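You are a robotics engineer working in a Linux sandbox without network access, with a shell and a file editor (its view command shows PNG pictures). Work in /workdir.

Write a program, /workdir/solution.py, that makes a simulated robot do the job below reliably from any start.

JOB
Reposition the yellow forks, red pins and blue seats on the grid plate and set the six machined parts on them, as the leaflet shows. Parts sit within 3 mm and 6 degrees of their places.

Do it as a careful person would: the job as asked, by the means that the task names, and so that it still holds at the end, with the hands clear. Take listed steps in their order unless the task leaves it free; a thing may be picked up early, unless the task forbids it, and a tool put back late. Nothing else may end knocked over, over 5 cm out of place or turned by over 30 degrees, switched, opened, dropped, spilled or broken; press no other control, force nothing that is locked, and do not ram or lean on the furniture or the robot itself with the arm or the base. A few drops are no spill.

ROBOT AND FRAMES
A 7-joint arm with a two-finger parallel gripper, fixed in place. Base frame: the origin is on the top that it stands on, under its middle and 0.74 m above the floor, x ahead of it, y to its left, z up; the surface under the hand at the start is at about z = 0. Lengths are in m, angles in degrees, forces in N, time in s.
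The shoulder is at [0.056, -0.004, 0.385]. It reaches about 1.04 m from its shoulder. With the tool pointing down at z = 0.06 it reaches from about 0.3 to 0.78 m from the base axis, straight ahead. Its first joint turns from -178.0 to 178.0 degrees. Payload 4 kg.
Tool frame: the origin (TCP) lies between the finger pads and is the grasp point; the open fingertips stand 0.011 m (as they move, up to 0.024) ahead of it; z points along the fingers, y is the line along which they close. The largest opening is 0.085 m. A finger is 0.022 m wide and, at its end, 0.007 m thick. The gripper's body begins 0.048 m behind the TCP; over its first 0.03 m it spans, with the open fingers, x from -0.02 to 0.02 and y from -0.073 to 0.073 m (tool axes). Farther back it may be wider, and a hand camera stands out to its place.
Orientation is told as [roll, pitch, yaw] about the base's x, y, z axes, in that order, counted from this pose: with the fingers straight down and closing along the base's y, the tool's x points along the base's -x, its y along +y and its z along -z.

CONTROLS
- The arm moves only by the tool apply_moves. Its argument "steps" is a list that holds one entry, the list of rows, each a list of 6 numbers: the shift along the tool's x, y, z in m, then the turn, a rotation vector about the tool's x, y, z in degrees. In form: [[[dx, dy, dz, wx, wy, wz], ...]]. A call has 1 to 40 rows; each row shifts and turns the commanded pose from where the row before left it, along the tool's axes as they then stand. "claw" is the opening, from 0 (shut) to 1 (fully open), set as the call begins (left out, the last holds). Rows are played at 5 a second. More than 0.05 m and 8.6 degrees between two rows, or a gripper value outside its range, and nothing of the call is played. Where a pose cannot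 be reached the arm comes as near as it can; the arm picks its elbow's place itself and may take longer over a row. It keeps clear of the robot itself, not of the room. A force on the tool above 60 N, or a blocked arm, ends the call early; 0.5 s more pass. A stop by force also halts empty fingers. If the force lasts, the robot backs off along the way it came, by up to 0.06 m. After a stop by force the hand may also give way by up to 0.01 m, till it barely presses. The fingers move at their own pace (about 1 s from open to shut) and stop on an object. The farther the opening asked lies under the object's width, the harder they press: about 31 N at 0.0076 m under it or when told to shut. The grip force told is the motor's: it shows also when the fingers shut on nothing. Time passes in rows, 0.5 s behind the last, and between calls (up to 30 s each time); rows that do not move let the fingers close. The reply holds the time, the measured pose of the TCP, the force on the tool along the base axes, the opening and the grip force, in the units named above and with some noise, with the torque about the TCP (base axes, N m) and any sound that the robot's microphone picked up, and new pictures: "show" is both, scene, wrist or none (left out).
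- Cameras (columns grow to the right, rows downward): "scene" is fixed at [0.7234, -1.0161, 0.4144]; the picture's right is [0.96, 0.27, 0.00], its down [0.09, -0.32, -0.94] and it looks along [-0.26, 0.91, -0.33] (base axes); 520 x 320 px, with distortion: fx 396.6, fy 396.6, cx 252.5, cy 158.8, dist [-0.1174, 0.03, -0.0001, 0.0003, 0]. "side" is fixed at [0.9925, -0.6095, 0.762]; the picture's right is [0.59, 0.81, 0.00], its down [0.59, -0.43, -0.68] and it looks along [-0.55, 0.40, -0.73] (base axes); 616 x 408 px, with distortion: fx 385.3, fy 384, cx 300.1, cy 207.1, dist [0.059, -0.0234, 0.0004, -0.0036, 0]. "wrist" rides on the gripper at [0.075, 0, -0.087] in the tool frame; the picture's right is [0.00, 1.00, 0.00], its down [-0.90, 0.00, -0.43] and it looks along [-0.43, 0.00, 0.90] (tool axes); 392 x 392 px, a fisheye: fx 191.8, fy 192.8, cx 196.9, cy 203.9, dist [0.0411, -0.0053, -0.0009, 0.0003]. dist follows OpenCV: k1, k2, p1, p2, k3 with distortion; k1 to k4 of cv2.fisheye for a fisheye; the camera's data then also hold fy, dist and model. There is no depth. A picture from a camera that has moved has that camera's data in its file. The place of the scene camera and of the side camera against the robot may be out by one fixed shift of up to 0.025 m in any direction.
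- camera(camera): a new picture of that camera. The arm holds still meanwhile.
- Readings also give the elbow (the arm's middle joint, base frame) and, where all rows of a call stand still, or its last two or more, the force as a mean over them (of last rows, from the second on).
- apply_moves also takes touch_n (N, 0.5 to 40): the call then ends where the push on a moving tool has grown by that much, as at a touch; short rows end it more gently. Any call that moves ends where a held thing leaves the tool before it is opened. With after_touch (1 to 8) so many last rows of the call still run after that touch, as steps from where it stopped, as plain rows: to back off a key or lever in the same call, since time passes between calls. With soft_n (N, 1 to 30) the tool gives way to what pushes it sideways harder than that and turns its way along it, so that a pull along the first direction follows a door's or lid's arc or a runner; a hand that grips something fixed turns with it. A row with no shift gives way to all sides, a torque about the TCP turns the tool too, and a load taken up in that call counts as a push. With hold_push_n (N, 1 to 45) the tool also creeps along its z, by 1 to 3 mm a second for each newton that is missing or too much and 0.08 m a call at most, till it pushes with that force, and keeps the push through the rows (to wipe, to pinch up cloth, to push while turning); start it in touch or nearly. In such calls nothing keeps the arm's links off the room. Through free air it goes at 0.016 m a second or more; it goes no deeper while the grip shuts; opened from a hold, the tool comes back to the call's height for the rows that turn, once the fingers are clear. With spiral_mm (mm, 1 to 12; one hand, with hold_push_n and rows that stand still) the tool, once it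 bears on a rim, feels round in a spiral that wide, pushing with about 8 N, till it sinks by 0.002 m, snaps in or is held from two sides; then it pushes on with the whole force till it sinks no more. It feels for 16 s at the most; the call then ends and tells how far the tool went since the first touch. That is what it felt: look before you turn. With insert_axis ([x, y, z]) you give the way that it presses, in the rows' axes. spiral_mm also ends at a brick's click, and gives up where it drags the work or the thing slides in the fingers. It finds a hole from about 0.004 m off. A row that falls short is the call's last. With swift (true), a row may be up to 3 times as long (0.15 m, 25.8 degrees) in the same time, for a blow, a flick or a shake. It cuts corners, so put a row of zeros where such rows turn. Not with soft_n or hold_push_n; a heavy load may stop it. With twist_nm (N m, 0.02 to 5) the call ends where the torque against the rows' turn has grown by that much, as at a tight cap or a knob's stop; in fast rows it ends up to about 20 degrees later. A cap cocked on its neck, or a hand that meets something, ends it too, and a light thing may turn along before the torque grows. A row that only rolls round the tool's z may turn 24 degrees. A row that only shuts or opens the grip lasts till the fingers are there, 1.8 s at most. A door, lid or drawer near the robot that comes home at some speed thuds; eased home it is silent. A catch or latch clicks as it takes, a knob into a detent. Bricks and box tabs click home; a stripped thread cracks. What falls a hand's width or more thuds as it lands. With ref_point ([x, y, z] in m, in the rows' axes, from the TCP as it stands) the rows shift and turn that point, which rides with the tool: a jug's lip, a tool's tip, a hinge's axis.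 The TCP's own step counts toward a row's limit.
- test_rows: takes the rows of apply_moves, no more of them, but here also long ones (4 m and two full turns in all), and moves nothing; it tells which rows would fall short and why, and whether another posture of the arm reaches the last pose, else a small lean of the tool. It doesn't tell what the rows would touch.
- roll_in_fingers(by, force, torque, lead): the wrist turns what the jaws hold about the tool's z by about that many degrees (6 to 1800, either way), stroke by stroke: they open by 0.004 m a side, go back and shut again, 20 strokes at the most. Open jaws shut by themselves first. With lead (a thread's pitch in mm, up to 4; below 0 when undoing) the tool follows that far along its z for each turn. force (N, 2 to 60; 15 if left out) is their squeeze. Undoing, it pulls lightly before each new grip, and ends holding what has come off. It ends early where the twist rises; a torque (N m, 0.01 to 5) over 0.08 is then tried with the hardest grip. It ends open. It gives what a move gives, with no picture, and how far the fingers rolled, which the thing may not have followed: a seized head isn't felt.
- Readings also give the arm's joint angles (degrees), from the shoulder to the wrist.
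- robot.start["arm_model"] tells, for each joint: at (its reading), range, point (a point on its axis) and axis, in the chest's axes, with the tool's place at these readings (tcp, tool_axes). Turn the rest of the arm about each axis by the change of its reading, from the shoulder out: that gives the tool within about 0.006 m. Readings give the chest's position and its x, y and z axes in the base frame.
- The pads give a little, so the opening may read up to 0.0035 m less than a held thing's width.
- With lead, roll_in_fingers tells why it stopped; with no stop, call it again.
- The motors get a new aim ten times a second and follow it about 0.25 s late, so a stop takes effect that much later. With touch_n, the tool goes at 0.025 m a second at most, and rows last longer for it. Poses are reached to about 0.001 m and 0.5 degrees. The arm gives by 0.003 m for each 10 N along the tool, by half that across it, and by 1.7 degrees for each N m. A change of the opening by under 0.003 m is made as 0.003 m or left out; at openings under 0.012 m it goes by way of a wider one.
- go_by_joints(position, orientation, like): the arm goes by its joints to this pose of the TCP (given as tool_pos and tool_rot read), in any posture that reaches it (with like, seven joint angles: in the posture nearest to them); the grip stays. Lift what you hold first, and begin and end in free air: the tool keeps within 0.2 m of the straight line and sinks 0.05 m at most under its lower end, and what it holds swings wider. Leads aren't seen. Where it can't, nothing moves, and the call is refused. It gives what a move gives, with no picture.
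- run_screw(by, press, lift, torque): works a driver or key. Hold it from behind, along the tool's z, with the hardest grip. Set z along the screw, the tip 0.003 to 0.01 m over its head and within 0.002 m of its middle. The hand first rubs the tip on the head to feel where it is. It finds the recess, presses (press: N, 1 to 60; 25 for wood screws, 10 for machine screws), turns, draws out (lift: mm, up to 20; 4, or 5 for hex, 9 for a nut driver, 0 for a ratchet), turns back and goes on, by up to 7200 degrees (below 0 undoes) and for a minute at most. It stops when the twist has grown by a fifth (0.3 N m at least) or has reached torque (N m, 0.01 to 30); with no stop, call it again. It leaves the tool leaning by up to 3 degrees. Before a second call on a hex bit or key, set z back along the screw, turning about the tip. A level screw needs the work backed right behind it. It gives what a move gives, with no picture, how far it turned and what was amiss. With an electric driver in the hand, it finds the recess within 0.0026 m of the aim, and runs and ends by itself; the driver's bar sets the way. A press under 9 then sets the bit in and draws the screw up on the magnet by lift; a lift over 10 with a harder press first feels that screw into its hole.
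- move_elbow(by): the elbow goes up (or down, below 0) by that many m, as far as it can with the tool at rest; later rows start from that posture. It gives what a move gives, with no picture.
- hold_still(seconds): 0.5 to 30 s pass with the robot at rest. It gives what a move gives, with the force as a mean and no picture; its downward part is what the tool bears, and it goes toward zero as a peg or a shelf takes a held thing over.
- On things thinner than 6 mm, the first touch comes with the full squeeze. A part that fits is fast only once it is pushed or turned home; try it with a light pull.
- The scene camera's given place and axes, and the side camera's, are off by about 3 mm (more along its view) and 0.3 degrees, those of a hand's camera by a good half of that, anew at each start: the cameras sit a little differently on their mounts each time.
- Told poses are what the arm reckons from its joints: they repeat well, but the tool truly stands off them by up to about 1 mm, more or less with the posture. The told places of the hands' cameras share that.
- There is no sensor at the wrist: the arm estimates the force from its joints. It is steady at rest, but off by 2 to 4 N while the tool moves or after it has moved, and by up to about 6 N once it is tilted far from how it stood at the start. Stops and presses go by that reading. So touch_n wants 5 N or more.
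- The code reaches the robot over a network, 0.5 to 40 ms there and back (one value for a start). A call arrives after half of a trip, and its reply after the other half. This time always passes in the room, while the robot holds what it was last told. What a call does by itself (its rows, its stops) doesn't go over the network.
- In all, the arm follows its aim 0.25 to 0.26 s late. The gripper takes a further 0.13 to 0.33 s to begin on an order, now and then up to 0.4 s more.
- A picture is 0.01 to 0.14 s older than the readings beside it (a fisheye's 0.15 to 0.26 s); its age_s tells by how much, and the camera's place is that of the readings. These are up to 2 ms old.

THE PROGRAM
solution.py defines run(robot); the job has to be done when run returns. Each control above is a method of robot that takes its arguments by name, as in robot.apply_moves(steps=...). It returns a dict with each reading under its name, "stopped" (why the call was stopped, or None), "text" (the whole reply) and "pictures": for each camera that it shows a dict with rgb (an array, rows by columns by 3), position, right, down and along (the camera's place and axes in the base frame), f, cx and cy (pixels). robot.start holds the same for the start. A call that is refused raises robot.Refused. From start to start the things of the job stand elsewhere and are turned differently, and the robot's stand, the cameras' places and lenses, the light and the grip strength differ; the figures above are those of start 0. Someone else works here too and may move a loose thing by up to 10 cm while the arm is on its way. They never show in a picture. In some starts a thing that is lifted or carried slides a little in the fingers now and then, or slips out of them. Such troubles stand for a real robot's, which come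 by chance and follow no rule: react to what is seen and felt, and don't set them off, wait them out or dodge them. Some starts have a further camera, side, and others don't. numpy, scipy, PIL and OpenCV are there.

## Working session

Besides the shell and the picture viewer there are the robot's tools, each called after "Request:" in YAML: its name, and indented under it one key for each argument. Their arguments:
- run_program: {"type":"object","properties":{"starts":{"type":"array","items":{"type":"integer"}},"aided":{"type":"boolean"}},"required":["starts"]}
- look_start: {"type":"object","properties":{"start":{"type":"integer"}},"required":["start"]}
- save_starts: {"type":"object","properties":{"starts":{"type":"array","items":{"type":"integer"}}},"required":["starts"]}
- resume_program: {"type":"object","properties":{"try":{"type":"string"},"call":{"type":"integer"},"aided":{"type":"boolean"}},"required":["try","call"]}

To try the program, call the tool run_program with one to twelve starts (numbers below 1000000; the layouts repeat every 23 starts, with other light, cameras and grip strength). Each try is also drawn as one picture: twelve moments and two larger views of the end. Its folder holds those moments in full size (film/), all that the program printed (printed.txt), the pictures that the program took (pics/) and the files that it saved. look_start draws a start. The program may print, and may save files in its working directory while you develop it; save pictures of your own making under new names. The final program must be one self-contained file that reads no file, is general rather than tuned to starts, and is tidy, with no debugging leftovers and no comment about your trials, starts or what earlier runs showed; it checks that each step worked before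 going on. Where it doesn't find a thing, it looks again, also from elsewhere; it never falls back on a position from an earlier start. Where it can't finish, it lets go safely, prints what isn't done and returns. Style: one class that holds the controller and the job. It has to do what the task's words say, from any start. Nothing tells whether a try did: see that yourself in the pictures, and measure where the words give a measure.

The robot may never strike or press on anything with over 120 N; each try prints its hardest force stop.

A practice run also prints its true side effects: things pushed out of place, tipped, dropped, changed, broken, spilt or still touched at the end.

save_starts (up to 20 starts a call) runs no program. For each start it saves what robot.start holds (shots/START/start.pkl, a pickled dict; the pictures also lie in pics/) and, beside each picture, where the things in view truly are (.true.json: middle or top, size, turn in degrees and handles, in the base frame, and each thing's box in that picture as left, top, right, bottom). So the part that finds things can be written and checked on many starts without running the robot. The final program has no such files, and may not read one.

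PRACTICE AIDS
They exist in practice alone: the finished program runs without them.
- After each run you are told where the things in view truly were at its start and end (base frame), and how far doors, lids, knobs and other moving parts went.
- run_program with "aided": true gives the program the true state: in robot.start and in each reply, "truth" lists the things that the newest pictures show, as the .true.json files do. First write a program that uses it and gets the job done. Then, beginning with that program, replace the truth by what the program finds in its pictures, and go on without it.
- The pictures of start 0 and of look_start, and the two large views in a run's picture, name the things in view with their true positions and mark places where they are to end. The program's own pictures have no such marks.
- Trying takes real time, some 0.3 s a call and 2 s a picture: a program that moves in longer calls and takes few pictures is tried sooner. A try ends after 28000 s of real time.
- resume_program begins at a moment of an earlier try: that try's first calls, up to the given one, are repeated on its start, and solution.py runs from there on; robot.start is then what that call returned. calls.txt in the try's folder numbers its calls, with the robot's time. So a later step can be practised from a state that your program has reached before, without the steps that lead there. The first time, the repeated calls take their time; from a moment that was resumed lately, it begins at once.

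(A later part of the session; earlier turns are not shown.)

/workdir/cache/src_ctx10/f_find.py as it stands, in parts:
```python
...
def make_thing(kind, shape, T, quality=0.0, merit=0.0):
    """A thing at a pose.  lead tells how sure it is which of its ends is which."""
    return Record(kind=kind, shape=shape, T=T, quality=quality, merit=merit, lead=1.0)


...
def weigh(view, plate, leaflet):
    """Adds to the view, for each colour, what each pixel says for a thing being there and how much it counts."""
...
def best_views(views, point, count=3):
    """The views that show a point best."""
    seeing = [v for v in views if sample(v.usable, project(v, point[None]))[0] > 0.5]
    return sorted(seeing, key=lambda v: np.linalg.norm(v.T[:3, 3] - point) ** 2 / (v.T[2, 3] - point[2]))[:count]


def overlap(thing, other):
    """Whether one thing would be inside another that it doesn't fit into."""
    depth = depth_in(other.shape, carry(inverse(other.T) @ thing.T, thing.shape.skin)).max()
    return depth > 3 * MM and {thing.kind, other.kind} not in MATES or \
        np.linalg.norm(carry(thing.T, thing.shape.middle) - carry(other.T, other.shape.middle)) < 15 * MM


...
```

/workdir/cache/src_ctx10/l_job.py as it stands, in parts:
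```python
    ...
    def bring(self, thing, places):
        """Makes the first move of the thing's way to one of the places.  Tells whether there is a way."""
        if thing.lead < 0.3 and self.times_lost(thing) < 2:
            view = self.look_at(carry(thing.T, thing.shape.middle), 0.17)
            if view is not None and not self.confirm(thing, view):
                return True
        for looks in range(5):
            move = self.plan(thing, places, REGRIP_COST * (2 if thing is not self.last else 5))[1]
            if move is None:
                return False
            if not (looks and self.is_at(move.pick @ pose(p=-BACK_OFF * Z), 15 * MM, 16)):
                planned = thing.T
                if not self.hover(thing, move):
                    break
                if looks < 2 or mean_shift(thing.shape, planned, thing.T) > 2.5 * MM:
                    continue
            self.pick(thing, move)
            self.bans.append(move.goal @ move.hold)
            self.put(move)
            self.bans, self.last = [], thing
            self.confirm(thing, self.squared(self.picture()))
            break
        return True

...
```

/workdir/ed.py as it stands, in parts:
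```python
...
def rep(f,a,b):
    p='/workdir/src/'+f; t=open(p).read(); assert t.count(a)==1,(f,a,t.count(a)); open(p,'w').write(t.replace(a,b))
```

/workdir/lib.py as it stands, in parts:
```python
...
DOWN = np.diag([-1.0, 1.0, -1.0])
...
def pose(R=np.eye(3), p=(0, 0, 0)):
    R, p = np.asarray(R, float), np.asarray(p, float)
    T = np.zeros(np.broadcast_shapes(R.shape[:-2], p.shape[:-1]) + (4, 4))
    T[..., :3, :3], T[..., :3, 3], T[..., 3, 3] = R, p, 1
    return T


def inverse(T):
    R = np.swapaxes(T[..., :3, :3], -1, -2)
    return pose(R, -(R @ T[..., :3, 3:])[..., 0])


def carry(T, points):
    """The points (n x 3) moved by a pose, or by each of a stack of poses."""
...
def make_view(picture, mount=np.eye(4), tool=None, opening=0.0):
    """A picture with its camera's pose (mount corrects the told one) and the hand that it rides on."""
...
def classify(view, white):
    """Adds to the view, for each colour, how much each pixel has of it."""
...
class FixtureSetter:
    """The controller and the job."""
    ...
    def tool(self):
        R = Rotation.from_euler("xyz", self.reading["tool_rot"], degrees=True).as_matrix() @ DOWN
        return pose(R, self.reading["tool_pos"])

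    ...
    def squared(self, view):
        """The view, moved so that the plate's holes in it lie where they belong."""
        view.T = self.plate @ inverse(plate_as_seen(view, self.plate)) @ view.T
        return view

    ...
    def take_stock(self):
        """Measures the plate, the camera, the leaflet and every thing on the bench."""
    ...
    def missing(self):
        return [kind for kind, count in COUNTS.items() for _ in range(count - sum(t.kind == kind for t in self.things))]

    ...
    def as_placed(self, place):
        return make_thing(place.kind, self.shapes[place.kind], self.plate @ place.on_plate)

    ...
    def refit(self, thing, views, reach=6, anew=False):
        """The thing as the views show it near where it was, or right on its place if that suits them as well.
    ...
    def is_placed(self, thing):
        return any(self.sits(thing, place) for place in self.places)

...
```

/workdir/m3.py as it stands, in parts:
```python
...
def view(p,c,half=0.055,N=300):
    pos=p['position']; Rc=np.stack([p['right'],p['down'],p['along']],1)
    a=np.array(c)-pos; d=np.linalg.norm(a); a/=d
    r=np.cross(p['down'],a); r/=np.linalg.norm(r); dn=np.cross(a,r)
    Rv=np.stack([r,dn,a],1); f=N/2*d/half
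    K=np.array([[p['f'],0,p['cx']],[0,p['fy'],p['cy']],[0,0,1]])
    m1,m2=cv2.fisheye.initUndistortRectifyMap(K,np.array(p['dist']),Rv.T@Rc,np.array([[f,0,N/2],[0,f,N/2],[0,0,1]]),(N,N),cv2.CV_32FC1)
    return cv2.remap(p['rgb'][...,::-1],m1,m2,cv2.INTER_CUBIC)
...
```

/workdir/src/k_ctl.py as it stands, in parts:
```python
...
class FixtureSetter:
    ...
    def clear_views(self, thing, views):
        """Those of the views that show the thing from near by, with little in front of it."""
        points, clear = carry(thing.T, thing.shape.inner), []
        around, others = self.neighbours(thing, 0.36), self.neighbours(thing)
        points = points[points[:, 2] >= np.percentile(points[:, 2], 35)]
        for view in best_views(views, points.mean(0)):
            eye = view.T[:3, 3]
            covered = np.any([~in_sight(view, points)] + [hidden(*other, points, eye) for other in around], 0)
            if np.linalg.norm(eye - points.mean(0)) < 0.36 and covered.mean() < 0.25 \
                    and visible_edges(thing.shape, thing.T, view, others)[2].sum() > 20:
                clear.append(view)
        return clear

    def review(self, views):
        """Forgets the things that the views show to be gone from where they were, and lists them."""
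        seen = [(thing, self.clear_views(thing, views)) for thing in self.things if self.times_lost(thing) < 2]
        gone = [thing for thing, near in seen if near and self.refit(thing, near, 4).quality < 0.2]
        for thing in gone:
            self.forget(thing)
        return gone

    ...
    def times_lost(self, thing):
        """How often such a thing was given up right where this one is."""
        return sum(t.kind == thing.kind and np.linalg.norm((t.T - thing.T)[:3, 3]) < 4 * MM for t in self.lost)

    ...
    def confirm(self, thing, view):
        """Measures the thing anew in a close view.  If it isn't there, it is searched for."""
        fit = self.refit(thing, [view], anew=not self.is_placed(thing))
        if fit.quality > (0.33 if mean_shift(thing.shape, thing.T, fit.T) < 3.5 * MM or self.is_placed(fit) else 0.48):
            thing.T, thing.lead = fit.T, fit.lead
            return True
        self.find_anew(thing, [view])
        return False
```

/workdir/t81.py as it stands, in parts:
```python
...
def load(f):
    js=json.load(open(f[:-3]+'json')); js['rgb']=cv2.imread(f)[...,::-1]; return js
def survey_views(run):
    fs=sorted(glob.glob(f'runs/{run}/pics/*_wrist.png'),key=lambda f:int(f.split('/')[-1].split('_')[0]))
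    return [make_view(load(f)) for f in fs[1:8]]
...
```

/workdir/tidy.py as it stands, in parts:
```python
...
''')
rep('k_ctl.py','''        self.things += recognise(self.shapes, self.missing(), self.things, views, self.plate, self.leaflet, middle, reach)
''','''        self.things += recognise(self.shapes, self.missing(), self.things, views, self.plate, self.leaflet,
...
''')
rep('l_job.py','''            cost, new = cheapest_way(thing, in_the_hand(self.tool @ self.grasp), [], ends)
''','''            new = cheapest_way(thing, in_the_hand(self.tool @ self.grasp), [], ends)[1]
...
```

```bash
cd /workdir; python3 - <<'E'
import glob,json,numpy as np
L=open('/workdir/runs/044_start1059/calls.txt').read().splitlines()
cams=[l for l in L if l.endswith('camera')]
fs=sorted(glob.glob('/workdir/runs/044_start1059/pics/*_wrist.png'),key=lambda f:int(f.split('/')[-1].split('_')[0]))[1:]
print(len(cams),len(fs))
for c,f in list(zip(cams,fs))[58:90]:
    js=json.load(open(f[:-3]+'json')); p=np.array(js['position']); a=np.array(js['along'])
    print(c,f.split('/')[-1][:4],np.round(p,2),np.round((p+a*(0.03-p[2])/a[2])[:2],2))
E
cat src/e_fit.py
```

```text
239 239
295 808.5 s camera 336_ [0.51 0.02 0.18] [ 0.51 -0.11]
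301 816.2 s camera 342_ [0.51 0.08 0.16] [ 0.51 -0.05]
303 820.8 s camera 344_ [0.59 0.02 0.25] [0.66 0.02]
308 829.5 s camera 350_ [ 0.59 -0.11  0.25] [ 0.56 -0.05]
312 837.6 s camera 354_ [0.75 0.03 0.18] [0.77 0.08]
316 844.5 s camera 358_ [0.71 0.13 0.25] [0.77 0.01]
320 855.6 s camera 362_ [0.44 0.19 0.16] [0.35 0.16]
322 859.1 s camera 364_ [0.39 0.12 0.25] [0.26 0.19]
326 868.0 s camera 368_ [ 0.89 -0.09  0.2 ] [ 0.88 -0.09]
337 887.2 s camera 382_ [ 0.24 -0.24  0.19] [ 0.25 -0.24]
343 894.7 s camera 388_ [ 0.26 -0.23  0.21] [ 0.26 -0.23]
348 906.7 s camera 393_ [0.41 0.24 0.16] [0.33 0.16]
356 919.6 s camera 402_ [ 0.34 -0.31  0.14] [ 0.39 -0.22]
362 927.1 s camera 408_ [ 0.34 -0.32  0.16] [ 0.39 -0.22]
366 934.0 s camera 412_ [ 0.72 -0.01  0.16] [0.77 0.08]
374 948.3 s camera 420_ [ 0.38 -0.25  0.14] [ 0.33 -0.16]
380 955.9 s camera 426_ [ 0.38 -0.26  0.16] [ 0.33 -0.16]
382 962.4 s camera 428_ [ 0.87 -0.21  0.19] [ 0.89 -0.21]
390 976.0 s camera 437_ [ 0.62 -0.05  0.22] [ 0.64 -0.05]
396 984.0 s camera 443_ [ 0.59 -0.04  0.22] [ 0.61 -0.04]
400 989.6 s camera 447_ [0.53 0.07 0.22] [ 0.6  -0.14]
404 1002.2 s camera 451_ [0.67 0.07 0.22] [ 0.52 -0.1 ]
408 1017.0 s camera 455_ [ 0.69 -0.2   0.29] [0.49 0.03]
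412 1039.4 s camera 460_ [ 0.51 -0.2   0.29] [0.61 0.09]
416 1064.3 s camera 464_ [ 0.45 -0.16  0.33] [ 0.53 -0.12]
420 1071.9 s camera 468_ [ 0.02 -0.21  0.31] [ 0.11 -0.31]
425 1085.0 s camera 473_ [ 0.24 -0.01  0.31] [ 0.2  -0.02]
427 1088.3 s camera 475_ [ 0.4  -0.    0.31] [ 0.44 -0.01]
432 1098.4 s camera 481_ [0.69 0.12 0.31] [0.77 0.16]
434 1102.0 s camera 483_ [ 0.73 -0.13  0.31] [ 0.77 -0.12]
438 1110.3 s camera 487_ [ 0.45 -0.18  0.33] [ 0.37 -0.14]
442 1121.7 s camera 491_ [ 0.71 -0.    0.17] [ 0.71 -0.07]
# ---------------------------------------------------------------- seeing things

HORIZON = -0.12


def soft(value, edge, width):
    """0 well below the edge, 1 well above it."""
    return np.clip((value - edge) / width + 0.5, 0, 1)


def local_mean(values, weights, sigma):
    """At each pixel, the weighted mean of the values round it."""
    small = cv2.resize(np.dstack([values * weights, weights]).astype(np.float32), None, fx=0.25, fy=0.25,
                       interpolation=cv2.INTER_AREA)
    both = cv2.resize(cv2.GaussianBlur(small, (0, 0), sigma / 4) + 1e-3 * cv2.GaussianBlur(small, (0, 0), sigma),
                      values.shape[::-1])
    return both[..., 0] / (both[..., 1] + 1e-9)


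def classify(view, white):
    """Adds to the view, for each colour, how much each pixel has of it."""
    view.image = view.rgb.astype(np.float32) / white.astype(np.float32)
    r, g, b = np.log(cv2.GaussianBlur(view.image, (0, 0), 0.6) + 4).transpose(2, 0, 1)
    red = soft(r - g, 0.45, 0.3) * soft(b - g, -0.35, 0.2)
    blue = soft(b - (r + g) / 2, 0.3, 0.25)
    yellow = soft((r + g) / 2 - b, 0.42, 0.25) * soft(r - g, -0.1, 0.1) * soft(g - b, 0.3, 0.2)
    dull = 1 - np.maximum(np.maximum(red, blue), yellow)
    green = g - (r + b) / 2
    bench = soft(green / np.clip(local_mean(green, (green > 0.06) * dull, 12), 0.08, 0.16), 0.55, 0.45) * dull
    view.maps = {"red": red, "blue": blue, "yellow": yellow, "brass": yellow, "bench": bench,
                 "metal": dull - bench, "black": dull - bench}
    height, width = r.shape
    usable = in_sight(view, on_level(view, np.mgrid[1:width:3, 1:height:3].T, PLATE_TOP))
    view.usable = cv2.resize(cv2.erode(usable.astype(np.float32), np.ones((3, 3), np.uint8)), (width, height))


def hidden(shape, T, points, eye, beyond=False):
    """Whether the thing lies between the points and the eye (or anywhere on that line)."""
    steps = np.r_[np.arange(1.5, 20, 1.5), np.arange(20, 100, 3)] * MM
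    local = carry(inverse(T), points)
    way = unit(carry(inverse(T), eye) - local)
    if beyond:
        steps = np.r_[steps, 0, -steps]
    else:
        local = local + way * np.maximum(np.sum((shape.middle - local) * way, 1, keepdims=True) - 0.062, 0)
    return depth_in(shape, local[:, None] + way[:, None] * steps[:, None]).max(1) > (0 if beyond else 0.8 * MM)


def mirrors_bench(shape, T, view):
    """Whether the thing is of polished steel and over the bench."""
    if not shape.shiny or view.plate is None:
        return False
    return np.any(abs(carry(inverse(view.plate) @ T, shape.middle)[:2]) > PLATE_HALF)


def visible_edges(shape, T, view, others=()):
    """The edge points that the view should show, which way is out at each, and which of them are outline."""
    eye = view.T[:3, 3]
    points = carry(T, shape.edges[:, 0])
    way = unit(carry(inverse(T), eye) - shape.edges[:, 0])
    front = np.einsum("nkj,nj->nk", shape.edges[:, 2:], way)
    bore = shape.colours == "bore"
    rim = outline = ((front[:, 0] > 0) != (front[:, 1] > 0)) & ~bore
    outward = np.where(bore[:, None], shape.edges[:, 2], shape.edges[:, 2] + shape.edges[:, 3])
    mirrors = mirrors_bench(shape, T, view)
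    if mirrors:
        # Over the bench, polished steel stands out only where it mirrors what is above it.
        grey = (front > 0) & (2 * front * (shape.edges[:, 2:] @ T[2, :3]) - (way @ T[2, :3])[:, None] > HORIZON)
        outline = (grey[:, 0] != grey[:, 1]) & ~bore
        across = (shape.edges[:, 3] - shape.edges[:, 2]) * np.where(grey[:, :1], 1, -1)
        outward = np.where((outline & ~rim)[:, None], across, outward)
    keep = np.nonzero(np.where(bore, front[:, 1] > 0.3, rim | outline | (front.min(1) > 0.15) & shape.sharp))[0]
    keep = keep[in_sight(view, points[keep])]
    if view.plate is not None:
        to_plate = inverse(view.plate)
        keep = keep[~behind_box(carry(to_plate, eye), carry(to_plate, points[keep]), *PLATE_BOX)]
    for other, place in [(shape, T), *others]:
        keep = keep[~hidden(other, place, points[keep], eye)]
    points, outline = points[keep], outline[keep]
    out = unit(np.cross(shape.edges[keep, 1] @ T[:3, :3].T, points - eye))
    out *= np.sign(np.sum(out * (outward[keep] @ T[:3, :3].T), 1))[:, None]
    pixel = np.linalg.norm(points - eye, axis=1, keepdims=True) / view.f[0]
    for other, place in [(shape, T)] * (not mirrors) + list(others):
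        if other.colour == shape.colour:
            outline &= ~hidden(other, place, points + out * np.maximum(2 * pixel, 1.5 * MM), eye, beyond=True)
    return keep, out, outline


def match_edges(shape, T, view, reach, others=()):
    """For each visible edge point, how far off (in pixels) the picture has that edge."""
    keep, out, outline = visible_edges(shape, T, view, others)
    points = carry(T, shape.edges[keep, 0])
    pixels = project(view, points)
    along = project(view, points + shape.edges[keep, 1] @ T[:3, :3].T * MM) - pixels
    normals = unit(along[:, ::-1] * [1, -1])
    normals *= np.sign(np.sum(normals * (project(view, points + out * MM) - pixels), 1))[:, None]
    offsets = np.arange(-reach - 2, reach + 2.1, 0.5)
    line = pixels[:, None] + normals[:, None] * offsets[:, None]
    aside = unit(along)[:, None] * 0.7
    profile = (sample(view.image, line + aside) + sample(view.image, line - aside)) / 2
    if mirrors_bench(shape, T, view):
        curved = outline & ~shape.sharp[keep]
        profile[curved] = 100 * sample(view.maps["metal"], line[curved])[..., None]
    change = profile[:, 4:-2] - profile[:, 2:-4]
    brightness = profile.mean(2).mean(1, keepdims=True) + 40
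    strength = np.linalg.norm(change, axis=2) / brightness
    blurred = np.minimum(0.7 * np.linalg.norm(profile[:, 6:] - profile[:, :-6], axis=2) / brightness, 2 * strength)
    gate = np.ones_like(strength)
    colours = shape.colours[keep]
    for colour in set(colours):
        rows = colours == colour
        if colour == "bore":
            gate[rows] = soft(-change[rows].sum(2), 0, 10) * 0.75 + 0.25
        else:
            rows &= outline
            has = sample(view.maps[colour], line[rows])
            least = 0.02 if colour in ("red", "blue", "yellow") else 0.4
            gate[rows] = np.maximum(has[:, :-6] - has[:, 6:], least)
    offsets = offsets[3:-3]
    peak = (strength[:, 1:-1] >= strength[:, :-2]) & (strength[:, 1:-1] > strength[:, 2:])
    merit = peak * (np.maximum(strength, blurred).clip(0, 0.5) * gate)[:, 1:-1]
    best = np.argmax(merit * np.exp(-0.5 * (offsets[1:-1] / (0.7 * reach)) ** 2), 1)
    rows = np.arange(len(keep))
    a, b, c = (strength[rows, best + k] for k in range(3))
    off = offsets[best + 1] + 0.25 * (a - c) / np.minimum(a + c - 2 * b, -1e-6)
    main = outline | (colours == "bore")
    weight = soft(merit[rows, best], 0.07, 0.1) * np.where(main, 1, 0.3)
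    return Record(points=points, pixels=pixels, normals=normals, off=np.clip(off, -reach, reach), weight=weight,
                  main=main)


def fit_pose(shape, T, views, loose, axes=np.eye(3), reach=6, around=None, others=()):
    """Moves the thing till its edges lie on the pictures'.

    loose tells how far it may well be from the pose around: three shifts (mm)
    and three turns (degrees) along the given axes.  Gives the pose and the
    share of its outline that was found.
    """
    around = T if around is None else around
    stiff = np.diag(1 / np.r_[np.array(loose[:3]) * MM, np.radians(loose[3:])]) @ np.kron(np.eye(2), axes.T)
    for span in [s for s in (9, 6, 6, 4, 4, 2.5, 2.5) if s <= reach] + [1.5, 1.5]:
        middle = carry(T, shape.middle)
        rows, offs, weights, mains = [], [], [], []
        for view in views:
            m = match_edges(shape, T, view, span, others)
            slope = np.stack([np.sum((project(view, m.points + a * 1e-4) - m.pixels) * m.normals, 1) * 1e4
                              for a in (X, Y, Z)], 1)
            rows.append(np.c_[slope, np.cross(m.points - middle, slope)])
            offs.append(m.off), weights.append(m.weight), mains.append(m.main)
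        A, off, weight, main = (np.concatenate(v) for v in (rows, offs, weights, mains))
        if main.sum() < 8:
            return T, 0.0
        gone = np.r_[middle - carry(around, shape.middle), rotation_vector(T[:3, :3] @ around[:3, :3].T)]
        step = np.zeros(6)
        for scale in (1.0, 0.5, 0.3):
            w = weight / (1 + ((off - A @ step) / (scale * span)) ** 2)
            step = np.linalg.solve(A.T @ (A * w[:, None]) + stiff.T @ stiff, A.T @ (w * off) - stiff.T @ stiff @ gone)
        T = pose(p=middle) @ small_pose(step) @ pose(p=-middle) @ T
    found = weight * np.exp(-0.5 * ((off - A @ step) / 0.6) ** 2)
    return T, float(found[main].mean())


def in_sight(view, points):
    """Whether the points fall within the picture, and neither hand nor stand hides them."""
    pixels = project(view, points)
    height, width = view.rgb.shape[:2]
    inside = np.all((pixels > 4) & (pixels < [width - 5, height - 5]), -1)
    if view.fisheye:
        inside &= np.linalg.norm(pixels - view.c, axis=-1) < 1.04 * view.f[0]
    eye = view.T[:3, 3]
    for low, high in STAND_BOXES:
        inside &= ~behind_box(eye, points, low, high)
    if view.tool is not None:
        to_tool = inverse(view.tool)
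        eye, points = carry(to_tool, eye), carry(to_tool, points)
        for low, high, _ in hand_boxes(view.opening + 2 * MM)[:9]:
            inside &= ~behind_box(eye, points, low - [MM, 0, 0], high + [MM, 0, MM])
    return inside
```

```bash
cd /workdir && cat > t84.py <<'E'
import glob,json,numpy as np,sys
run,a,b=sys.argv[1],int(sys.argv[2]),int(sys.argv[3])
L=open(f'/workdir/runs/{run}/calls.txt').read().splitlines()
cams=[l for l in L if l.endswith('camera')]
fs=sorted(glob.glob(f'/workdir/runs/{run}/pics/*_wrist.png'),key=lambda f:int(f.split('/')[-1].split('_')[0]))[1:]
out=[]
for c,f in list(zip(cams,fs))[a:b]:
    js=json.load(open(f[:-3]+'json')); p=np.array(js['position']); al=np.array(js['along']); t=(p+al*(0.03-p[2])/al[2])
    out.append('c%s t%.0f p%s h%.0f (%.0f,%.0f)'%(c.split()[0],float(c.split()[1]),f.split('/')[-1].split('_')[0],p[2]*100,t[0]*100,t[1]*100))
print(' | '.join(out))
E
python3 t84.py 044_start1059 0 58; echo; python3 t84.py 044_start1059 90 125; grep -c . runs/044_start1059/calls.txt; grep hold_still runs/044_start1059/calls.txt
```

```text
c4 t14 p005 h31 (52,-20) | c8 t19 p010 h31 (12,-30) | c12 t24 p015 h31 (24,1) | c16 t30 p020 h33 (44,-0) | c21 t41 p027 h31 (76,16) | c23 t44 p030 h31 (76,-11) | c27 t50 p035 h31 (36,-12) | c32 t82 p042 h16 (28,-6) | c40 t94 p052 h15 (61,-17) | c46 t102 p059 h16 (62,-18) | c50 t110 p064 h15 (30,-11) | c58 t122 p074 h14 (51,-20) | c65 t133 p082 h16 (51,-19) | c69 t142 p087 h18 (64,-28) | c73 t156 p092 h17 (64,-31) | c83 t171 p103 h25 (65,-40) | c87 t178 p108 h25 (58,-29) | c91 t204 p113 h32 (55,-26) | c96 t240 p119 h28 (63,-22) | c100 t277 p124 h33 (53,-12) | c104 t284 p129 h31 (11,-31) | c109 t298 p134 h31 (20,-2) | c111 t301 p137 h31 (44,-1) | c116 t311 p142 h31 (77,16) | c118 t315 p144 h31 (77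,-12) | c122 t323 p149 h33 (37,-14) | c124 t356 p152 h17 (31,-24) | c128 t364 p156 h16 (36,-30) | c140 t385 p169 h16 (62,14) | c144 t392 p173 h13 (59,14) | c153 t413 p183 h18 (42,-16) | c159 t421 p190 h16 (45,-11) | c164 t434 p195 h16 (38,3) | c172 t449 p204 h14 (63,-4) | c178 t456 p210 h17 (64,-4) | c182 t461 p214 h26 (63,3) | c186 t482 p219 h22 (57,-0) | c190 t518 p224 h28 (52,3) | c194 t554 p229 h28 (64,-18) | c198 t592 p234 h31 (53,-21) | c202 t597 p238 h31 (13,-31) | c206 t602 p242 h31 (24,-0) | c210 t607 p246 h33 (45,-1) | c215 t618 p252 h31 (77,16) | c217 t622 p254 h31 (77,-12) | c221 t628 p258 h31 (37,-13) | c226 t669 p264 h18 (49,7) | c234 t683 p272 h16 (57,-3) | c240 t691 p278 h19 (57,-4) | c242 t695 p281 h18 (71,-17) | c252 t710 p291 h26 (67,-24) | c256 t715 p295 h22 (75,-26) | c258 t729 p297 h28 (83,-24) | c262 t750 p302 h19 (71,-23) | c266 t760 p306 h17 (74,-19) | c278 t778 p318 h15 (54,13) | c282 t783 p322 h26 (48,8) | c286 t789 p327 h13 (53,14)

c450 t1142 p499 h19 (48,-8) | c456 t1150 p506 h20 (48,-7) | c460 t1159 p510 h18 (77,-19) | c468 t1174 p518 h22 (57,-19) | c474 t1182 p524 h23 (55,-19) | c476 t1185 p526 h22 (56,-19) | c478 t1188 p528 h26 (54,-8) | c482 t1203 p532 h22 (60,-15) | c486 t1218 p537 h28 (72,-11) | c490 t1245 p541 h28 (64,-13) | c494 t1280 p546 h31 (55,-17) | c498 t1286 p550 h31 (11,-31) | c502 t1293 p554 h31 (20,-2) | c504 t1297 p556 h31 (44,-1) | c509 t1307 p561 h31 (77,16) | c511 t1310 p563 h31 (77,-11) | c515 t1319 p567 h33 (37,-14) | c519 t1354 p572 h22 (56,-19) | c525 t1362 p578 h21 (56,-19) | c531 t1370 p584 h22 (55,-19) | c533 t1372 p586 h22 (55,-19) | c539 t1380 p592 h21 (56,-19) | c545 t1388 p598 h22 (55,-19) | c549 t1394 p602 h26 (39,-17) | c551 t1397 p604 h22 (38,-14) | c555 t1411 p608 h28 (33,-19) | c559 t1449 p613 h14 (25,-29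) | c563 t1454 p617 h25 (26,-20) | c567 t1470 p621 h25 (19,-24) | c571 t1494 p625 h29 (19,-41) | c575 t1524 p630 h32 (20,-37) | c579 t1554 p634 h31 (54,-21) | c583 t1560 p638 h31 (13,-31) | c587 t1565 p642 h31 (24,-1) | c591 t1570 p646 h33 (45,-1)
1078
79 165.6 s hold_still
248 704.2 s hold_still
```

```bash
cd /workdir && python3 t84.py 044_start1059 125 175; cat > sheet.py <<'E'
import cv2,numpy as np,sys
run=sys.argv[1]; ims=[]
for n in sys.argv[2:]:
    im=cv2.imread(f'/workdir/runs/{run}/pics/{int(n):03d}_wrist.png'); cv2.putText(im,n,(4,16),0,0.55,(0,255,255),1); ims.append(im[:330])
while len(ims)%3: ims.append(0*ims[0])
cv2.imwrite('/workdir/v/a.png',np.vstack([np.hstack(ims[k:k+3]) for k in range(0,len(ims),3)]))
E
rm -f v/a.png; python3 sheet.py 044_start1059 5 443 526 602 613 617
```

```text
c596 t1582 p651 h31 (77,16) | c598 t1585 p653 h31 (77,-12) | c602 t1592 p657 h31 (37,-13) | c607 t1627 p663 h18 (40,11) | c615 t1639 p671 h18 (39,-21) | c621 t1647 p677 h21 (39,-21) | c625 t1654 p681 h13 (19,11) | c633 t1667 p689 h15 (36,-12) | c639 t1675 p695 h16 (35,-12) | c643 t1680 p699 h25 (33,-8) | c647 t1698 p703 h25 (30,-10) | c651 t1724 p708 h32 (42,-22) | c655 t1752 p712 h29 (38,-8) | c659 t1787 p716 h33 (53,-12) | c663 t1795 p720 h31 (11,-31) | c668 t1808 p725 h31 (20,-2) | c670 t1812 p728 h31 (44,-1) | c675 t1822 p733 h31 (77,16) | c677 t1826 p735 h31 (77,-12) | c681 t1835 p739 h33 (37,-14) | c683 t1868 p741 h16 (21,-24) | c687 t1874 p745 h25 (15,-20) | c691 t1893 p749 h16 (21,-24) | c695 t1899 p753 h25 (15,-20) | c699 t1912 p758 h25 (21,-32) | c703 t1933 p762 h16 (21,-24) | c707 t1938 p766 h25 (14,-20) | c711 t1955 p770 h17 (20,-24) | c719 t1966 p778 h18 (27,-19) | c725 t1973 p784 h20 (27,-19) | c729 t1979 p788 h25 (23,-16) | c733 t1997 p792 h25 (34,-26) | c737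 t2020 p797 h28 (28,-12) | c741 t2055 p801 h28 (32,-14) | c745 t2091 p805 h33 (53,-12) | c749 t2098 p809 h31 (11,-31) | c754 t2112 p814 h31 (20,-2) | c756 t2115 p816 h31 (44,-1) | c761 t2126 p822 h31 (77,16) | c763 t2129 p824 h31 (77,-12) | c767 t2138 p828 h33 (37,-14) | c769 t2170 p830 h26 (39,-10) | c773 t2176 p834 h22 (37,-14) | c777 t2205 p838 h29 (33,-8) | c779 t2238 p841 h29 (38,-1) | c783 t2276 p845 h33 (53,-12) | c787 t2284 p849 h31 (11,-31) | c792 t2298 p854 h31 (20,-2) | c794 t2301 p856 h31 (44,-1) | c799 t2312 p861 h31 (77,16)
```

View /workdir/v/a.png

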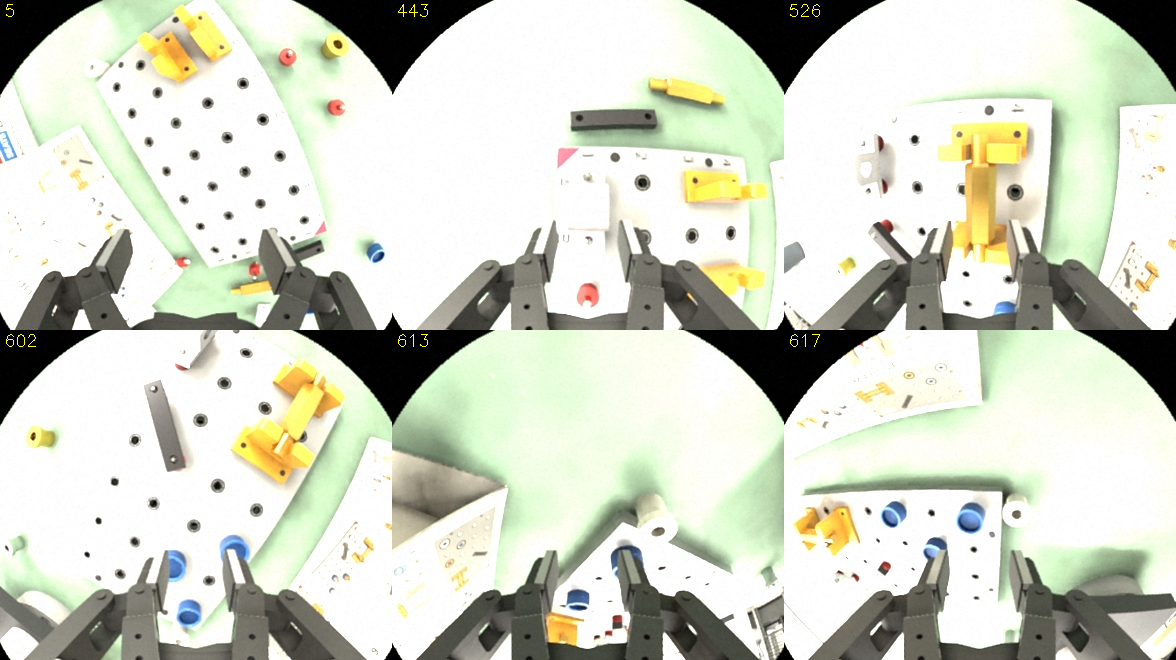

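```bash
cd /workdir && cat > t85.py <<'E'
import glob,cv2,numpy as np,os
seen={}
for d in sorted(glob.glob('runs/*_start*'))[::-1]+sorted(glob.glob('shots/*')):
    n=int(d.split('start')[1]) if 'runs' in d else int(d.split('/')[1])
    if n in seen or not os.path.exists(d+'/pics/000_wrist.png'): continue
    im=cv2.imread(d+'/pics/000_wrist.png'); yy,xx=np.mgrid[:im.shape[0],:im.shape[1]]
    m=(np.hypot(xx-196,yy-200)<185)&(yy<225)
    p=im[m]; seen[n]=((p.min(1)>=245).mean(),np.median(p.mean(1)),d)
print(len(seen))
r=sorted(seen.items(),key=lambda e:-e[1][0])
print('sat',[(n,round(float(v[0]),2),int(v[1])) for n,v in r[:14]])
r=sorted(seen.items(),key=lambda e:e[1][1])
print('dark',[(n,int(v[1])) for n,v in r[:12]])
print('bright',[(n,int(v[1])) for n,v in r[-12:]])
print(np.percentile([v[1] for v in seen.values()],[5,25,50,75,95]))
E
python3 t85.py
```

```text
232
sat [(1059, 0.88, 254), (2311, 0.14, 178), (2345, 0.09, 166), (472093, 0.08, 122), (8, 0.08, 168), (110, 0.07, 123), (1014, 0.07, 186), (2337, 0.06, 171), (2341, 0.06, 102), (2320, 0.06, 158), (2029, 0.06, 138), (10, 0.06, 152), (67, 0.05, 142), (2314, 0.05, 162)]
dark [(529009, 79), (216, 84), (63, 85), (55, 88), (2312, 89), (2318, 89), (1018, 90), (40, 91), (137904, 94), (2028, 94), (2006, 94), (132, 95)]
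bright [(2344, 168), (1057, 170), (2337, 171), (1066, 172), (144, 172), (77, 177), (2311, 178), (2119, 179), (1040, 180), (2315, 185), (1014, 186), (1059, 254)]
[ 95.18333333 116.91666667 131.5        147.75       168.15      ]
```

```bash
cd /workdir && export OMP_NUM_THREADS=1 OPENBLAS_NUM_THREADS=1 && sed -n 200,345p src/f_find.py && cat > t86.py <<'E'
from t81 import *
TOOLCAM=pose(np.array([[0,1,0],[-0.9,0,-0.43],[-0.43,0,0.9]]).T/[1,0.9974,0.9974],[0.075,0,-0.087])
class R:
    Refused=Exception
def setup(run):
    r=R(); w=load(f'runs/{run}/pics/000_wrist.png'); tool=make_view(w).told@inverse(TOOLCAM)
    r.start=dict(pictures=dict(wrist=w),tool_pos=tool[:3,3],tool_rot=Rotation.from_matrix(tool[:3,:3]@DOWN).as_euler('xyz',degrees=True),gripper_width=0.085)
    j=FixtureSetter(r); vs=survey_views(run)
    for v in vs: v.tool=v.told@inverse(TOOLCAM); v.opening=0.085
    j.find_the_plate=lambda:None; j.survey=lambda:vs
    j.take_stock(); return j,vs
def pic(j,run,n,opening=0.085):
    v=make_view(load(f'runs/{run}/pics/{n:03d}_wrist.png'),j.mount); v.tool=v.told@inverse(TOOLCAM); v.opening=opening
    classify(v,j.white); weigh(v,j.plate,j.leaflet); return j.squared(v)
if __name__=='__main__':
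    run='044_start1059'; j,vs=setup(run)
    print('leaflet',j.leaflet[:3,3],'missing',j.missing())
    for t in j.things: print(t.kind,np.round(carry(t.T,t.shape.middle),3),'%.2f'%t.quality)
    j.things=[j.as_placed(p) for p in j.places]
    for kind,ns,w in (('pillow block',(443,447,451),0.05),('shaft',(524,526,584,598),0.045),('steel bush',(695,699,703),0.05),('nylon bush',(784,788,792,797),0.05),('brass bush',(677,699),0.05)):
        t=[t for t in j.things if t.kind==kind][0]
        print(kind,['%.2f%s'%(f.quality,'P'*j.is_placed(f)) for f in (j.refit(t,[pic(j,run,n,w if k==0 else 0.085)]) for k,n in enumerate(ns))])
    t=[t for t in j.things if t.kind=='nylon bush'][0]
    print('absent nylon',['%.2f'%j.refit(t,[pic(j,run,n)]).quality for n in (602,617,621,699,703)])
    t=[t for t in j.things if t.kind=='steel bush'][0]
    print('absent steel',['%.2f'%j.refit(t,[pic(j,run,n)]).quality for n in (602,617,621,677)])
E
time python3 t86.py
```

```text
def touching(thing, other):
    a, b = (carry(t.T, t.shape.skin) for t in (thing, other))
    return np.linalg.norm(a[:, None] - b, axis=-1).min() < 8 * MM


def can_rest(thing, others, plate, leaflet):
    """Whether the thing is not under the leaflet, and either lies squarely or has something to lean on."""
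    skin = carry(thing.T, thing.shape.skin)
    under = wall_heights(skin, plate, leaflet) > skin[:, 2]
    over = np.all(abs(carry(inverse(plate), skin)[:, :2]) < PLATE_HALF + 5 * MM, 1)
    leans = under.any() or over.any() and (thing.kind in PEGGED or not over.all()) \
        or stand_distance(skin).min() < 8 * MM or any(touching(thing, other) for other in others)
    return under.mean() < 0.3 and (leans or settled(thing.kind, thing.shape, thing.T) is not None)


def mean_shift(shape, A, B):
    """How far, on the whole, a thing moves from one pose to another."""
    return np.linalg.norm(carry(A, shape.skin) - carry(B, shape.skin), axis=1).mean()


def turned_round(shape, T):
    """The pose of a round thing that lies or leans with its ends the other way round."""
    middle = pose(p=carry(T, shape.inner.mean(0) * Z))
    return middle @ pose(turn(Z if abs(T[2, 2]) < 0.2 else np.cross(T[:3, 2], Z), 180)) @ inverse(middle) @ T


def seen_on(shape, T, points, views, value):
    """The mean, over the views, of value(view) at those of the thing's points that show."""
    points = carry(T, points)
    values = np.concatenate([sample(value(v).astype(np.float32), project(v, points))
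                             [in_sight(v, points) & ~hidden(shape, T, points, v.T[:3, 3])] for v in views])
    return values.sum() / (len(values) + 5)


def right_stuff(thing, views):
    """What speaks for a bush being of its kind: nylon is white, steel mirrors the bench."""
    if thing.kind not in ("nylon bush", "steel bush"):
        return 0.0
    wall, ends = (np.concatenate([np.c_[disc(r), np.full(36, z)] for z in heights]) * MM
                  for r, heights in ((14, (10, 18)), (11, (0, 38.6))))
    white = (seen_on(thing.shape, thing.T, wall, views, lambda v: soft(v.maps["metal"] + v.level, 0.2, 0.8) - 0.5)
             + seen_on(thing.shape, thing.T, ends, views, lambda v: soft(v.level, 0.35, 0.3) - 0.5))
    return white * (0.4 if thing.kind == "nylon bush" else -0.4)


def settled(kind, shape, T):
    """The pose near T in which the thing rests squarely on the bench, on the plate or in a hole, or None."""
    ups = np.concatenate([up_in(kind, *lie) for lie in (STABLE[kind] + [(0, 0)] if kind == "fork" else LYING[kind])])
    up = T[:3, :3] @ ups[np.argmax(ups @ T[2, :3])]
    middle = pose(p=carry(T, shape.middle))
    T = middle @ pose(turn(np.cross(up, Z), angle_between(up, Z))) @ inverse(middle) @ T
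    levels = [0, PLATE_TOP]
    if kind in PEGGED and T[2, 2] > 0.9:
        levels = [PLATE_TOP - SHANK] + levels * (kind != "fork")
    gaps = np.array(levels) - carry(T, shape.edges[:, 0])[:, 2].min()
    gap = gaps[np.argmin(abs(gaps))]
    return shifted(T, gap * Z) if angle_between(up, Z) < (5 if kind == "fork" else 12) and abs(gap) < 3.5 * MM else None


def ends_agree(shape, T, views):
    """From -1 to 1: how far the views show steel where the thing's bare ends should be."""
    return seen_on(shape, T, shape.bare[::8], views, lambda v: v.maps["metal"] - v.maps[shape.colour])


def fitted(kind, shape, T, views, reach=4, others=()):
    """The thing as it lies near the pose T, with the merit of its edges and details."""
    tilt = 8 if kind == "fork" else 2
    T, quality = fit_pose(shape, T, views, (5, 5, 1, tilt, tilt, 10), reach=reach, others=others)
    square = settled(kind, shape, T)
    if square is not None:
        square, fit = fit_pose(shape, square, views, (3, 3, 0.02, 0.02, 0.02, 3), reach=2, others=others)
        if fit > quality - (0.15 if kind == "fork" else 0.3):
            T, quality = square, max(fit, quality)
    return make_thing(kind, shape, T, quality, quality + ends_agree(shape, T, views) / 4)


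def steel_seen(thing, view):
    """By how much (cm2) the steel outweighs the rest where the view should show the thing's bare ends."""
    points, eye = carry(thing.T, thing.shape.bare), view.T[:3, 3]
    points = points[in_sight(view, points) & ~hidden(thing.shape, thing.T, points, eye)]
    size = 1.2 * MM * view.f[0] / np.linalg.norm(eye - thing.T[:3, 3])
    pixels = np.unique(np.round(project(view, points) / size), axis=0) * size
    return (2 * sample(view.maps["metal"], pixels) - 1).sum() * 0.12 ** 2


def fitted_either_way(kind, shape, T, views, reach, others, lead=0.0):
    """As fitted, but a round thing that lies or leans is also tried with its ends the other way round.

    lead is how far earlier views favoured the present way.
    """
    fit = fitted(kind, shape, T, views, reach, others)
    if kind in ROUND and abs(fit.T[2, 2]) < 0.96:
        rival = fitted(kind, shape, turned_round(shape, fit.T), views, reach, others)
        gain = fit.merit - rival.merit + 0.7 * np.mean([steel_seen(fit, v) - steel_seen(rival, v) for v in views])
        lead += gain * min(0.17 / np.linalg.norm((views[0].T - fit.T)[:3, 3]), 1)
        fit = fit if lead >= 0 else rival
        fit.lead = min(abs(lead), 1)
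    return fit


def candidates(kind, shape, views, spot, plate, others, propped=False):
    """What the thing's pose may be near a spot, if it lies in a usual way or if it is propped up anyhow."""
    views = best_views(views, spot + 0.025 * Z, 4)
    perched = propped and any(np.hypot(*(T[:3, 3] - spot)[:2]) < 0.05 for _, T in others)
    options = guesses(kind, shape, views, spot, plate, propped, perched) if views else []
    found = []
    for score, T in options[:8 if propped or kind == "fork" else 3]:
        if score > max(0.25, options[0][0] - 0.22):
            if propped:
                T = fit_pose(shape, T, views[:3], (5, 5, 3, 10, 10, 10), others=others)[0]
            fit = fitted_either_way(kind, shape, T, views[:3], 4 if len(views) > 1 else 6, others)
            fit.colour = score + right_stuff(fit, views[:3]) - 0.08 * propped
            if fit.quality > (0.42 if propped else 0.3):
                found.append(fit)
    return found


def recognise(shapes, wanted, known, views, plate, leaflet, middle, reach):
    """Finds the wanted things (a list of kinds) within reach of a point, apart from the known ones."""
    found, few = [], len(wanted) < 5
    for kinds in (("pin", "seat", "fork"), ("shaft",), ("brass bush",), ("tie bar", "pillow block"), ROUND[3:]):
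        options = []
        for kind in sorted(set(kinds) & set(wanted)):
            colour = shapes[kind].colour
            rest = apart_from(views, known + found, colour) if few else views
            for spot in colour_spots(rest, colour, middle, reach):
                taken = any(np.hypot(*(carry(t.T, t.shape.inner) - spot)[:, :2].T).min() < 12 * MM
                            for t in known + found if not few or t.shape.colour == colour)
                if not taken and wall_heights(spot, plate, leaflet) < 0.02:
                    others = [(t.shape, t.T) for t in known if np.linalg.norm(t.T[:3, 3] - spot) < 0.1]
                    for propped in (False, True)[:1 + few]:
                        options += candidates(kind, shapes[kind], rest, spot, plate, others, propped)
        for option in sorted(options, key=lambda o: -o.merit - o.colour):
            needed = sum(t.kind == option.kind for t in found) < wanted.count(option.kind)
            if needed and option.merit + option.colour > 0.8 and not any(overlap(option, t) for t in known + found) \
                    and (not few or can_rest(option, known + found, plate, leaflet)):
                found.append(option)
    return found


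leaflet [ 0.4656 -0.3572 -0.0001] missing ['nylon bush', 'steel bush']
fork [ 0.3   -0.109  0.044] 0.75
pin [ 0.706 -0.17   0.023] 0.71
fork [ 0.3   -0.049  0.044] 0.63
pin [0.385 0.031 0.023] 0.75
pin [0.478 0.066 0.023] 0.61
seat [0.775 0.09  0.019] 0.43
seat [ 0.877 -0.087  0.018] 0.60
pin [ 0.64  -0.324  0.012] 0.37
seat [0.328 0.153 0.017] 0.38
shaft [ 0.769 -0.189  0.012] 0.79
brass bush [0.396 0.105 0.019] 0.58
tie bar [ 0.713 -0.077  0.007] 0.80
pillow block [ 0.881 -0.211  0.022] 0.40
pillow block ['0.24P', '0.38P', '0.22P']
shaft ['0.51P', '0.52P', '0.48P', '0.51P']
steel bush ['0.18P', '0.31P', '0.33P']
nylon bush ['0.28P', '0.17P', '0.23P', '0.22P']
brass bush ['0.35P', '0.70P']
absent nylon ['0.45', '0.21', '0.15', '0.30', '0.36']
absent steel ['0.17', '0.26', '0.18', '0.48']
real	0m54.202s
user	0m52.442s
sys	0m1.277s
```

```bash
cd /workdir && export OMP_NUM_THREADS=1 OPENBLAS_NUM_THREADS=1 && cat > t87.py <<'E'
import glob,cv2,numpy as np
res=[]
for d in sorted(glob.glob('runs/04[0-24]_*')+glob.glob('runs/029_*')):
    fr=[np.mean(cv2.imread(f).min(2)>245) for f in glob.glob(d+'/pics/*_wrist.png')]
    res.append((round(float(max(fr)),2),round(float(np.median(fr)),2),round(float(np.percentile(fr,5)),2),d[5:]))
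print(sorted(res)[::-1][:8])
print([round(float(np.mean(cv2.imread(f'runs/044_start1059/pics/{n:03d}_wrist.png').min(2)>245)),2) for n in (443,447,451,695,699,703,784,788,792,797)])
E
python3 t87.py
```

```text
[(0.7, 0.45, 0.29, '044_start1059'), (0.1, 0.02, 0.0, '042_start92001'), (0.1, 0.01, 0.0, '041_start250337'), (0.09, 0.0, 0.0, '044_start1064'), (0.07, 0.02, 0.0, '029_start1016'), (0.07, 0.01, 0.0, '041_start1057'), (0.07, 0.0, 0.0, '044_start92001'), (0.07, 0.0, 0.0, '041_start816875')]
[0.48, 0.49, 0.46, 0.35, 0.45, 0.36, 0.26, 0.41, 0.49, 0.43]
```

```bash
cd /workdir && export OMP_NUM_THREADS=1 OPENBLAS_NUM_THREADS=1 && python3 - <<'E'
from ed import *
rep('f_find.py','''def overlap(thing, other):''','''def too_bright(view, thing):
    """Whether so much of the picture is burnt out that a pale thing may be there without showing."""
    return thing.shape.colour == "metal" and np.mean(view.rgb.min(2) > 245) > 0.18


def overlap(thing, other):''')
rep('k_ctl.py','''        seen = [(thing, self.clear_views(thing, views)) for thing in self.things if self.times_lost(thing) < 2]
''','''        seen = [(thing, self.clear_views(thing, [view for view in views if not too_bright(view, thing)]))
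                for thing in self.things if self.times_lost(thing) < 2]
''')
rep('k_ctl.py','''        """Measures the thing anew in a close view.  If it isn't there, it is searched for."""
''','''        """Measures the thing anew in a close view.  If it isn't there, it is searched for.

        A thing that was felt to go onto its place counts as there if the view can't tell.
        """
        if self.is_placed(thing) and too_bright(view, thing):
            return True
''')
E
python3 build.py final && cp solution.py cache/solution_045.py && awk 'length>120' solution.py | wc -l && diff cache/solution_044.py solution.py && python3 -c "
import random; random.seed(45)
print([23*random.randrange(100,43000)+l for l in range(11,23)]); print([23*random.randrange(100,43000)+l for l in range(0,12)])"
```

```text
0
803a804,808
> def too_bright(view, thing):
>     """Whether so much of the picture is burnt out that a pale thing may be there without showing."""
>     return thing.shape.colour == "metal" and np.mean(view.rgb.min(2) > 245) > 0.18
> 
> 
1757c1762,1763
<         seen = [(thing, self.clear_views(thing, views)) for thing in self.things if self.times_lost(thing) < 2]
---
>         seen = [(thing, self.clear_views(thing, [view for view in views if not too_bright(view, thing)]))
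>                 for thing in self.things if self.times_lost(thing) < 2]
1838c1844,1849
<         """Measures the thing anew in a close view.  If it isn't there, it is searched for."""
---
>         """Measures the thing anew in a close view.  If it isn't there, it is searched for.
> 
>         A thing that was felt to go onto its place counts as there if the view can't tell.
>         """
>         if self.is_placed(thing) and too_bright(view, thing):
>             return True
```

```bash
cd /workdir && export OMP_NUM_THREADS=1 OPENBLAS_NUM_THREADS=1 && python3 - <<'E'
from ed import *
rep('k_ctl.py','''        seen = [(thing, self.clear_views(thing, [view for view in views if not too_bright(view, thing)]))
                for thing in self.things if self.times_lost(thing) < 2]
''','''        seen = [(thing, self.clear_views(thing, views)) for thing in self.things if self.times_lost(thing) < 2]
''')
rep('k_ctl.py','''        points = points[points[:, 2] >= np.percentile(points[:, 2], 35)]
        for view in best_views(views, points.mean(0)):
''','''        points = points[points[:, 2] >= np.percentile(points[:, 2], 35)]
        if self.is_placed(thing):
            views = [view for view in views if not too_bright(view, thing)]
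        for view in best_views(views, points.mean(0)):
''')
rep('k_ctl.py','if self.is_placed(thing) and too_bright(view, thing):','if thing.felt_home and too_bright(view, thing):')
rep('f_find.py','merit=merit, lead=1.0)','merit=merit, lead=1.0, felt_home=False)')
rep('l_job.py','''            self.bans, self.last = [], thing
''','''            self.bans, self.last, thing.felt_home = [], thing, self.is_placed(thing)
''')
E
python3 build.py final && cp solution.py cache/solution_045.py && awk 'length>120' solution.py | wc -l && diff cache/solution_044.py solution.py; grep -n "Record(kind\|make_thing(" solution.py | cut -c1-150; timeout 500 python3 t19.py 1 2>&1 | tail -3
```

```text
0
633c633
<     return Record(kind=kind, shape=shape, T=T, quality=quality, merit=merit, lead=1.0)
---
>     return Record(kind=kind, shape=shape, T=T, quality=quality, merit=merit, lead=1.0, felt_home=False)
803a804,808
> def too_bright(view, thing):
>     """Whether so much of the picture is burnt out that a pale thing may be there without showing."""
>     return thing.shape.colour == "metal" and np.mean(view.rgb.min(2) > 245) > 0.18
> 
> 
1746a1752,1753
>         if self.is_placed(thing):
>             views = [view for view in views if not too_bright(view, thing)]
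1838c1845,1850
<         """Measures the thing anew in a close view.  If it isn't there, it is searched for."""
---
>         """Measures the thing anew in a close view.  If it isn't there, it is searched for.
> 
>         A thing that was felt to go onto its place counts as there if the view can't tell.
>         """
>         if thing.felt_home and too_bright(view, thing):
>             return True
2126c2138
<             self.bans, self.last = [], thing
---
>             self.bans, self.last, thing.felt_home = [], thing, self.is_placed(thing)
631:def make_thing(kind, shape, T, quality=0.0, merit=0.0):
633:    return Record(kind=kind, shape=shape, T=T, quality=quality, merit=merit, lead=1.0, felt_home=False)
889:    return make_thing(kind, shape, T, quality, quality + ends_agree(shape, T, views) / 4)
1370:    return Record(kind=kind, holes=holes.split(), on_plate=pose(turn(Z, yaw), middle + height * MM * Z),
1740:                self.things.append(make_thing(thing.kind, thing.shape, thing.T))
1815:        return make_thing(place.kind, self.shapes[place.kind], self.plate @ place.on_plate)
1838:                seated = make_thing(kind, shape, T, quality)
1929:        thing = Record(kind=self.held.kind, shape=Record(**{**vars(self.held.shape), "grips": grips}))
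1 picks 16 vias 0 sim 416 cpu 26
```

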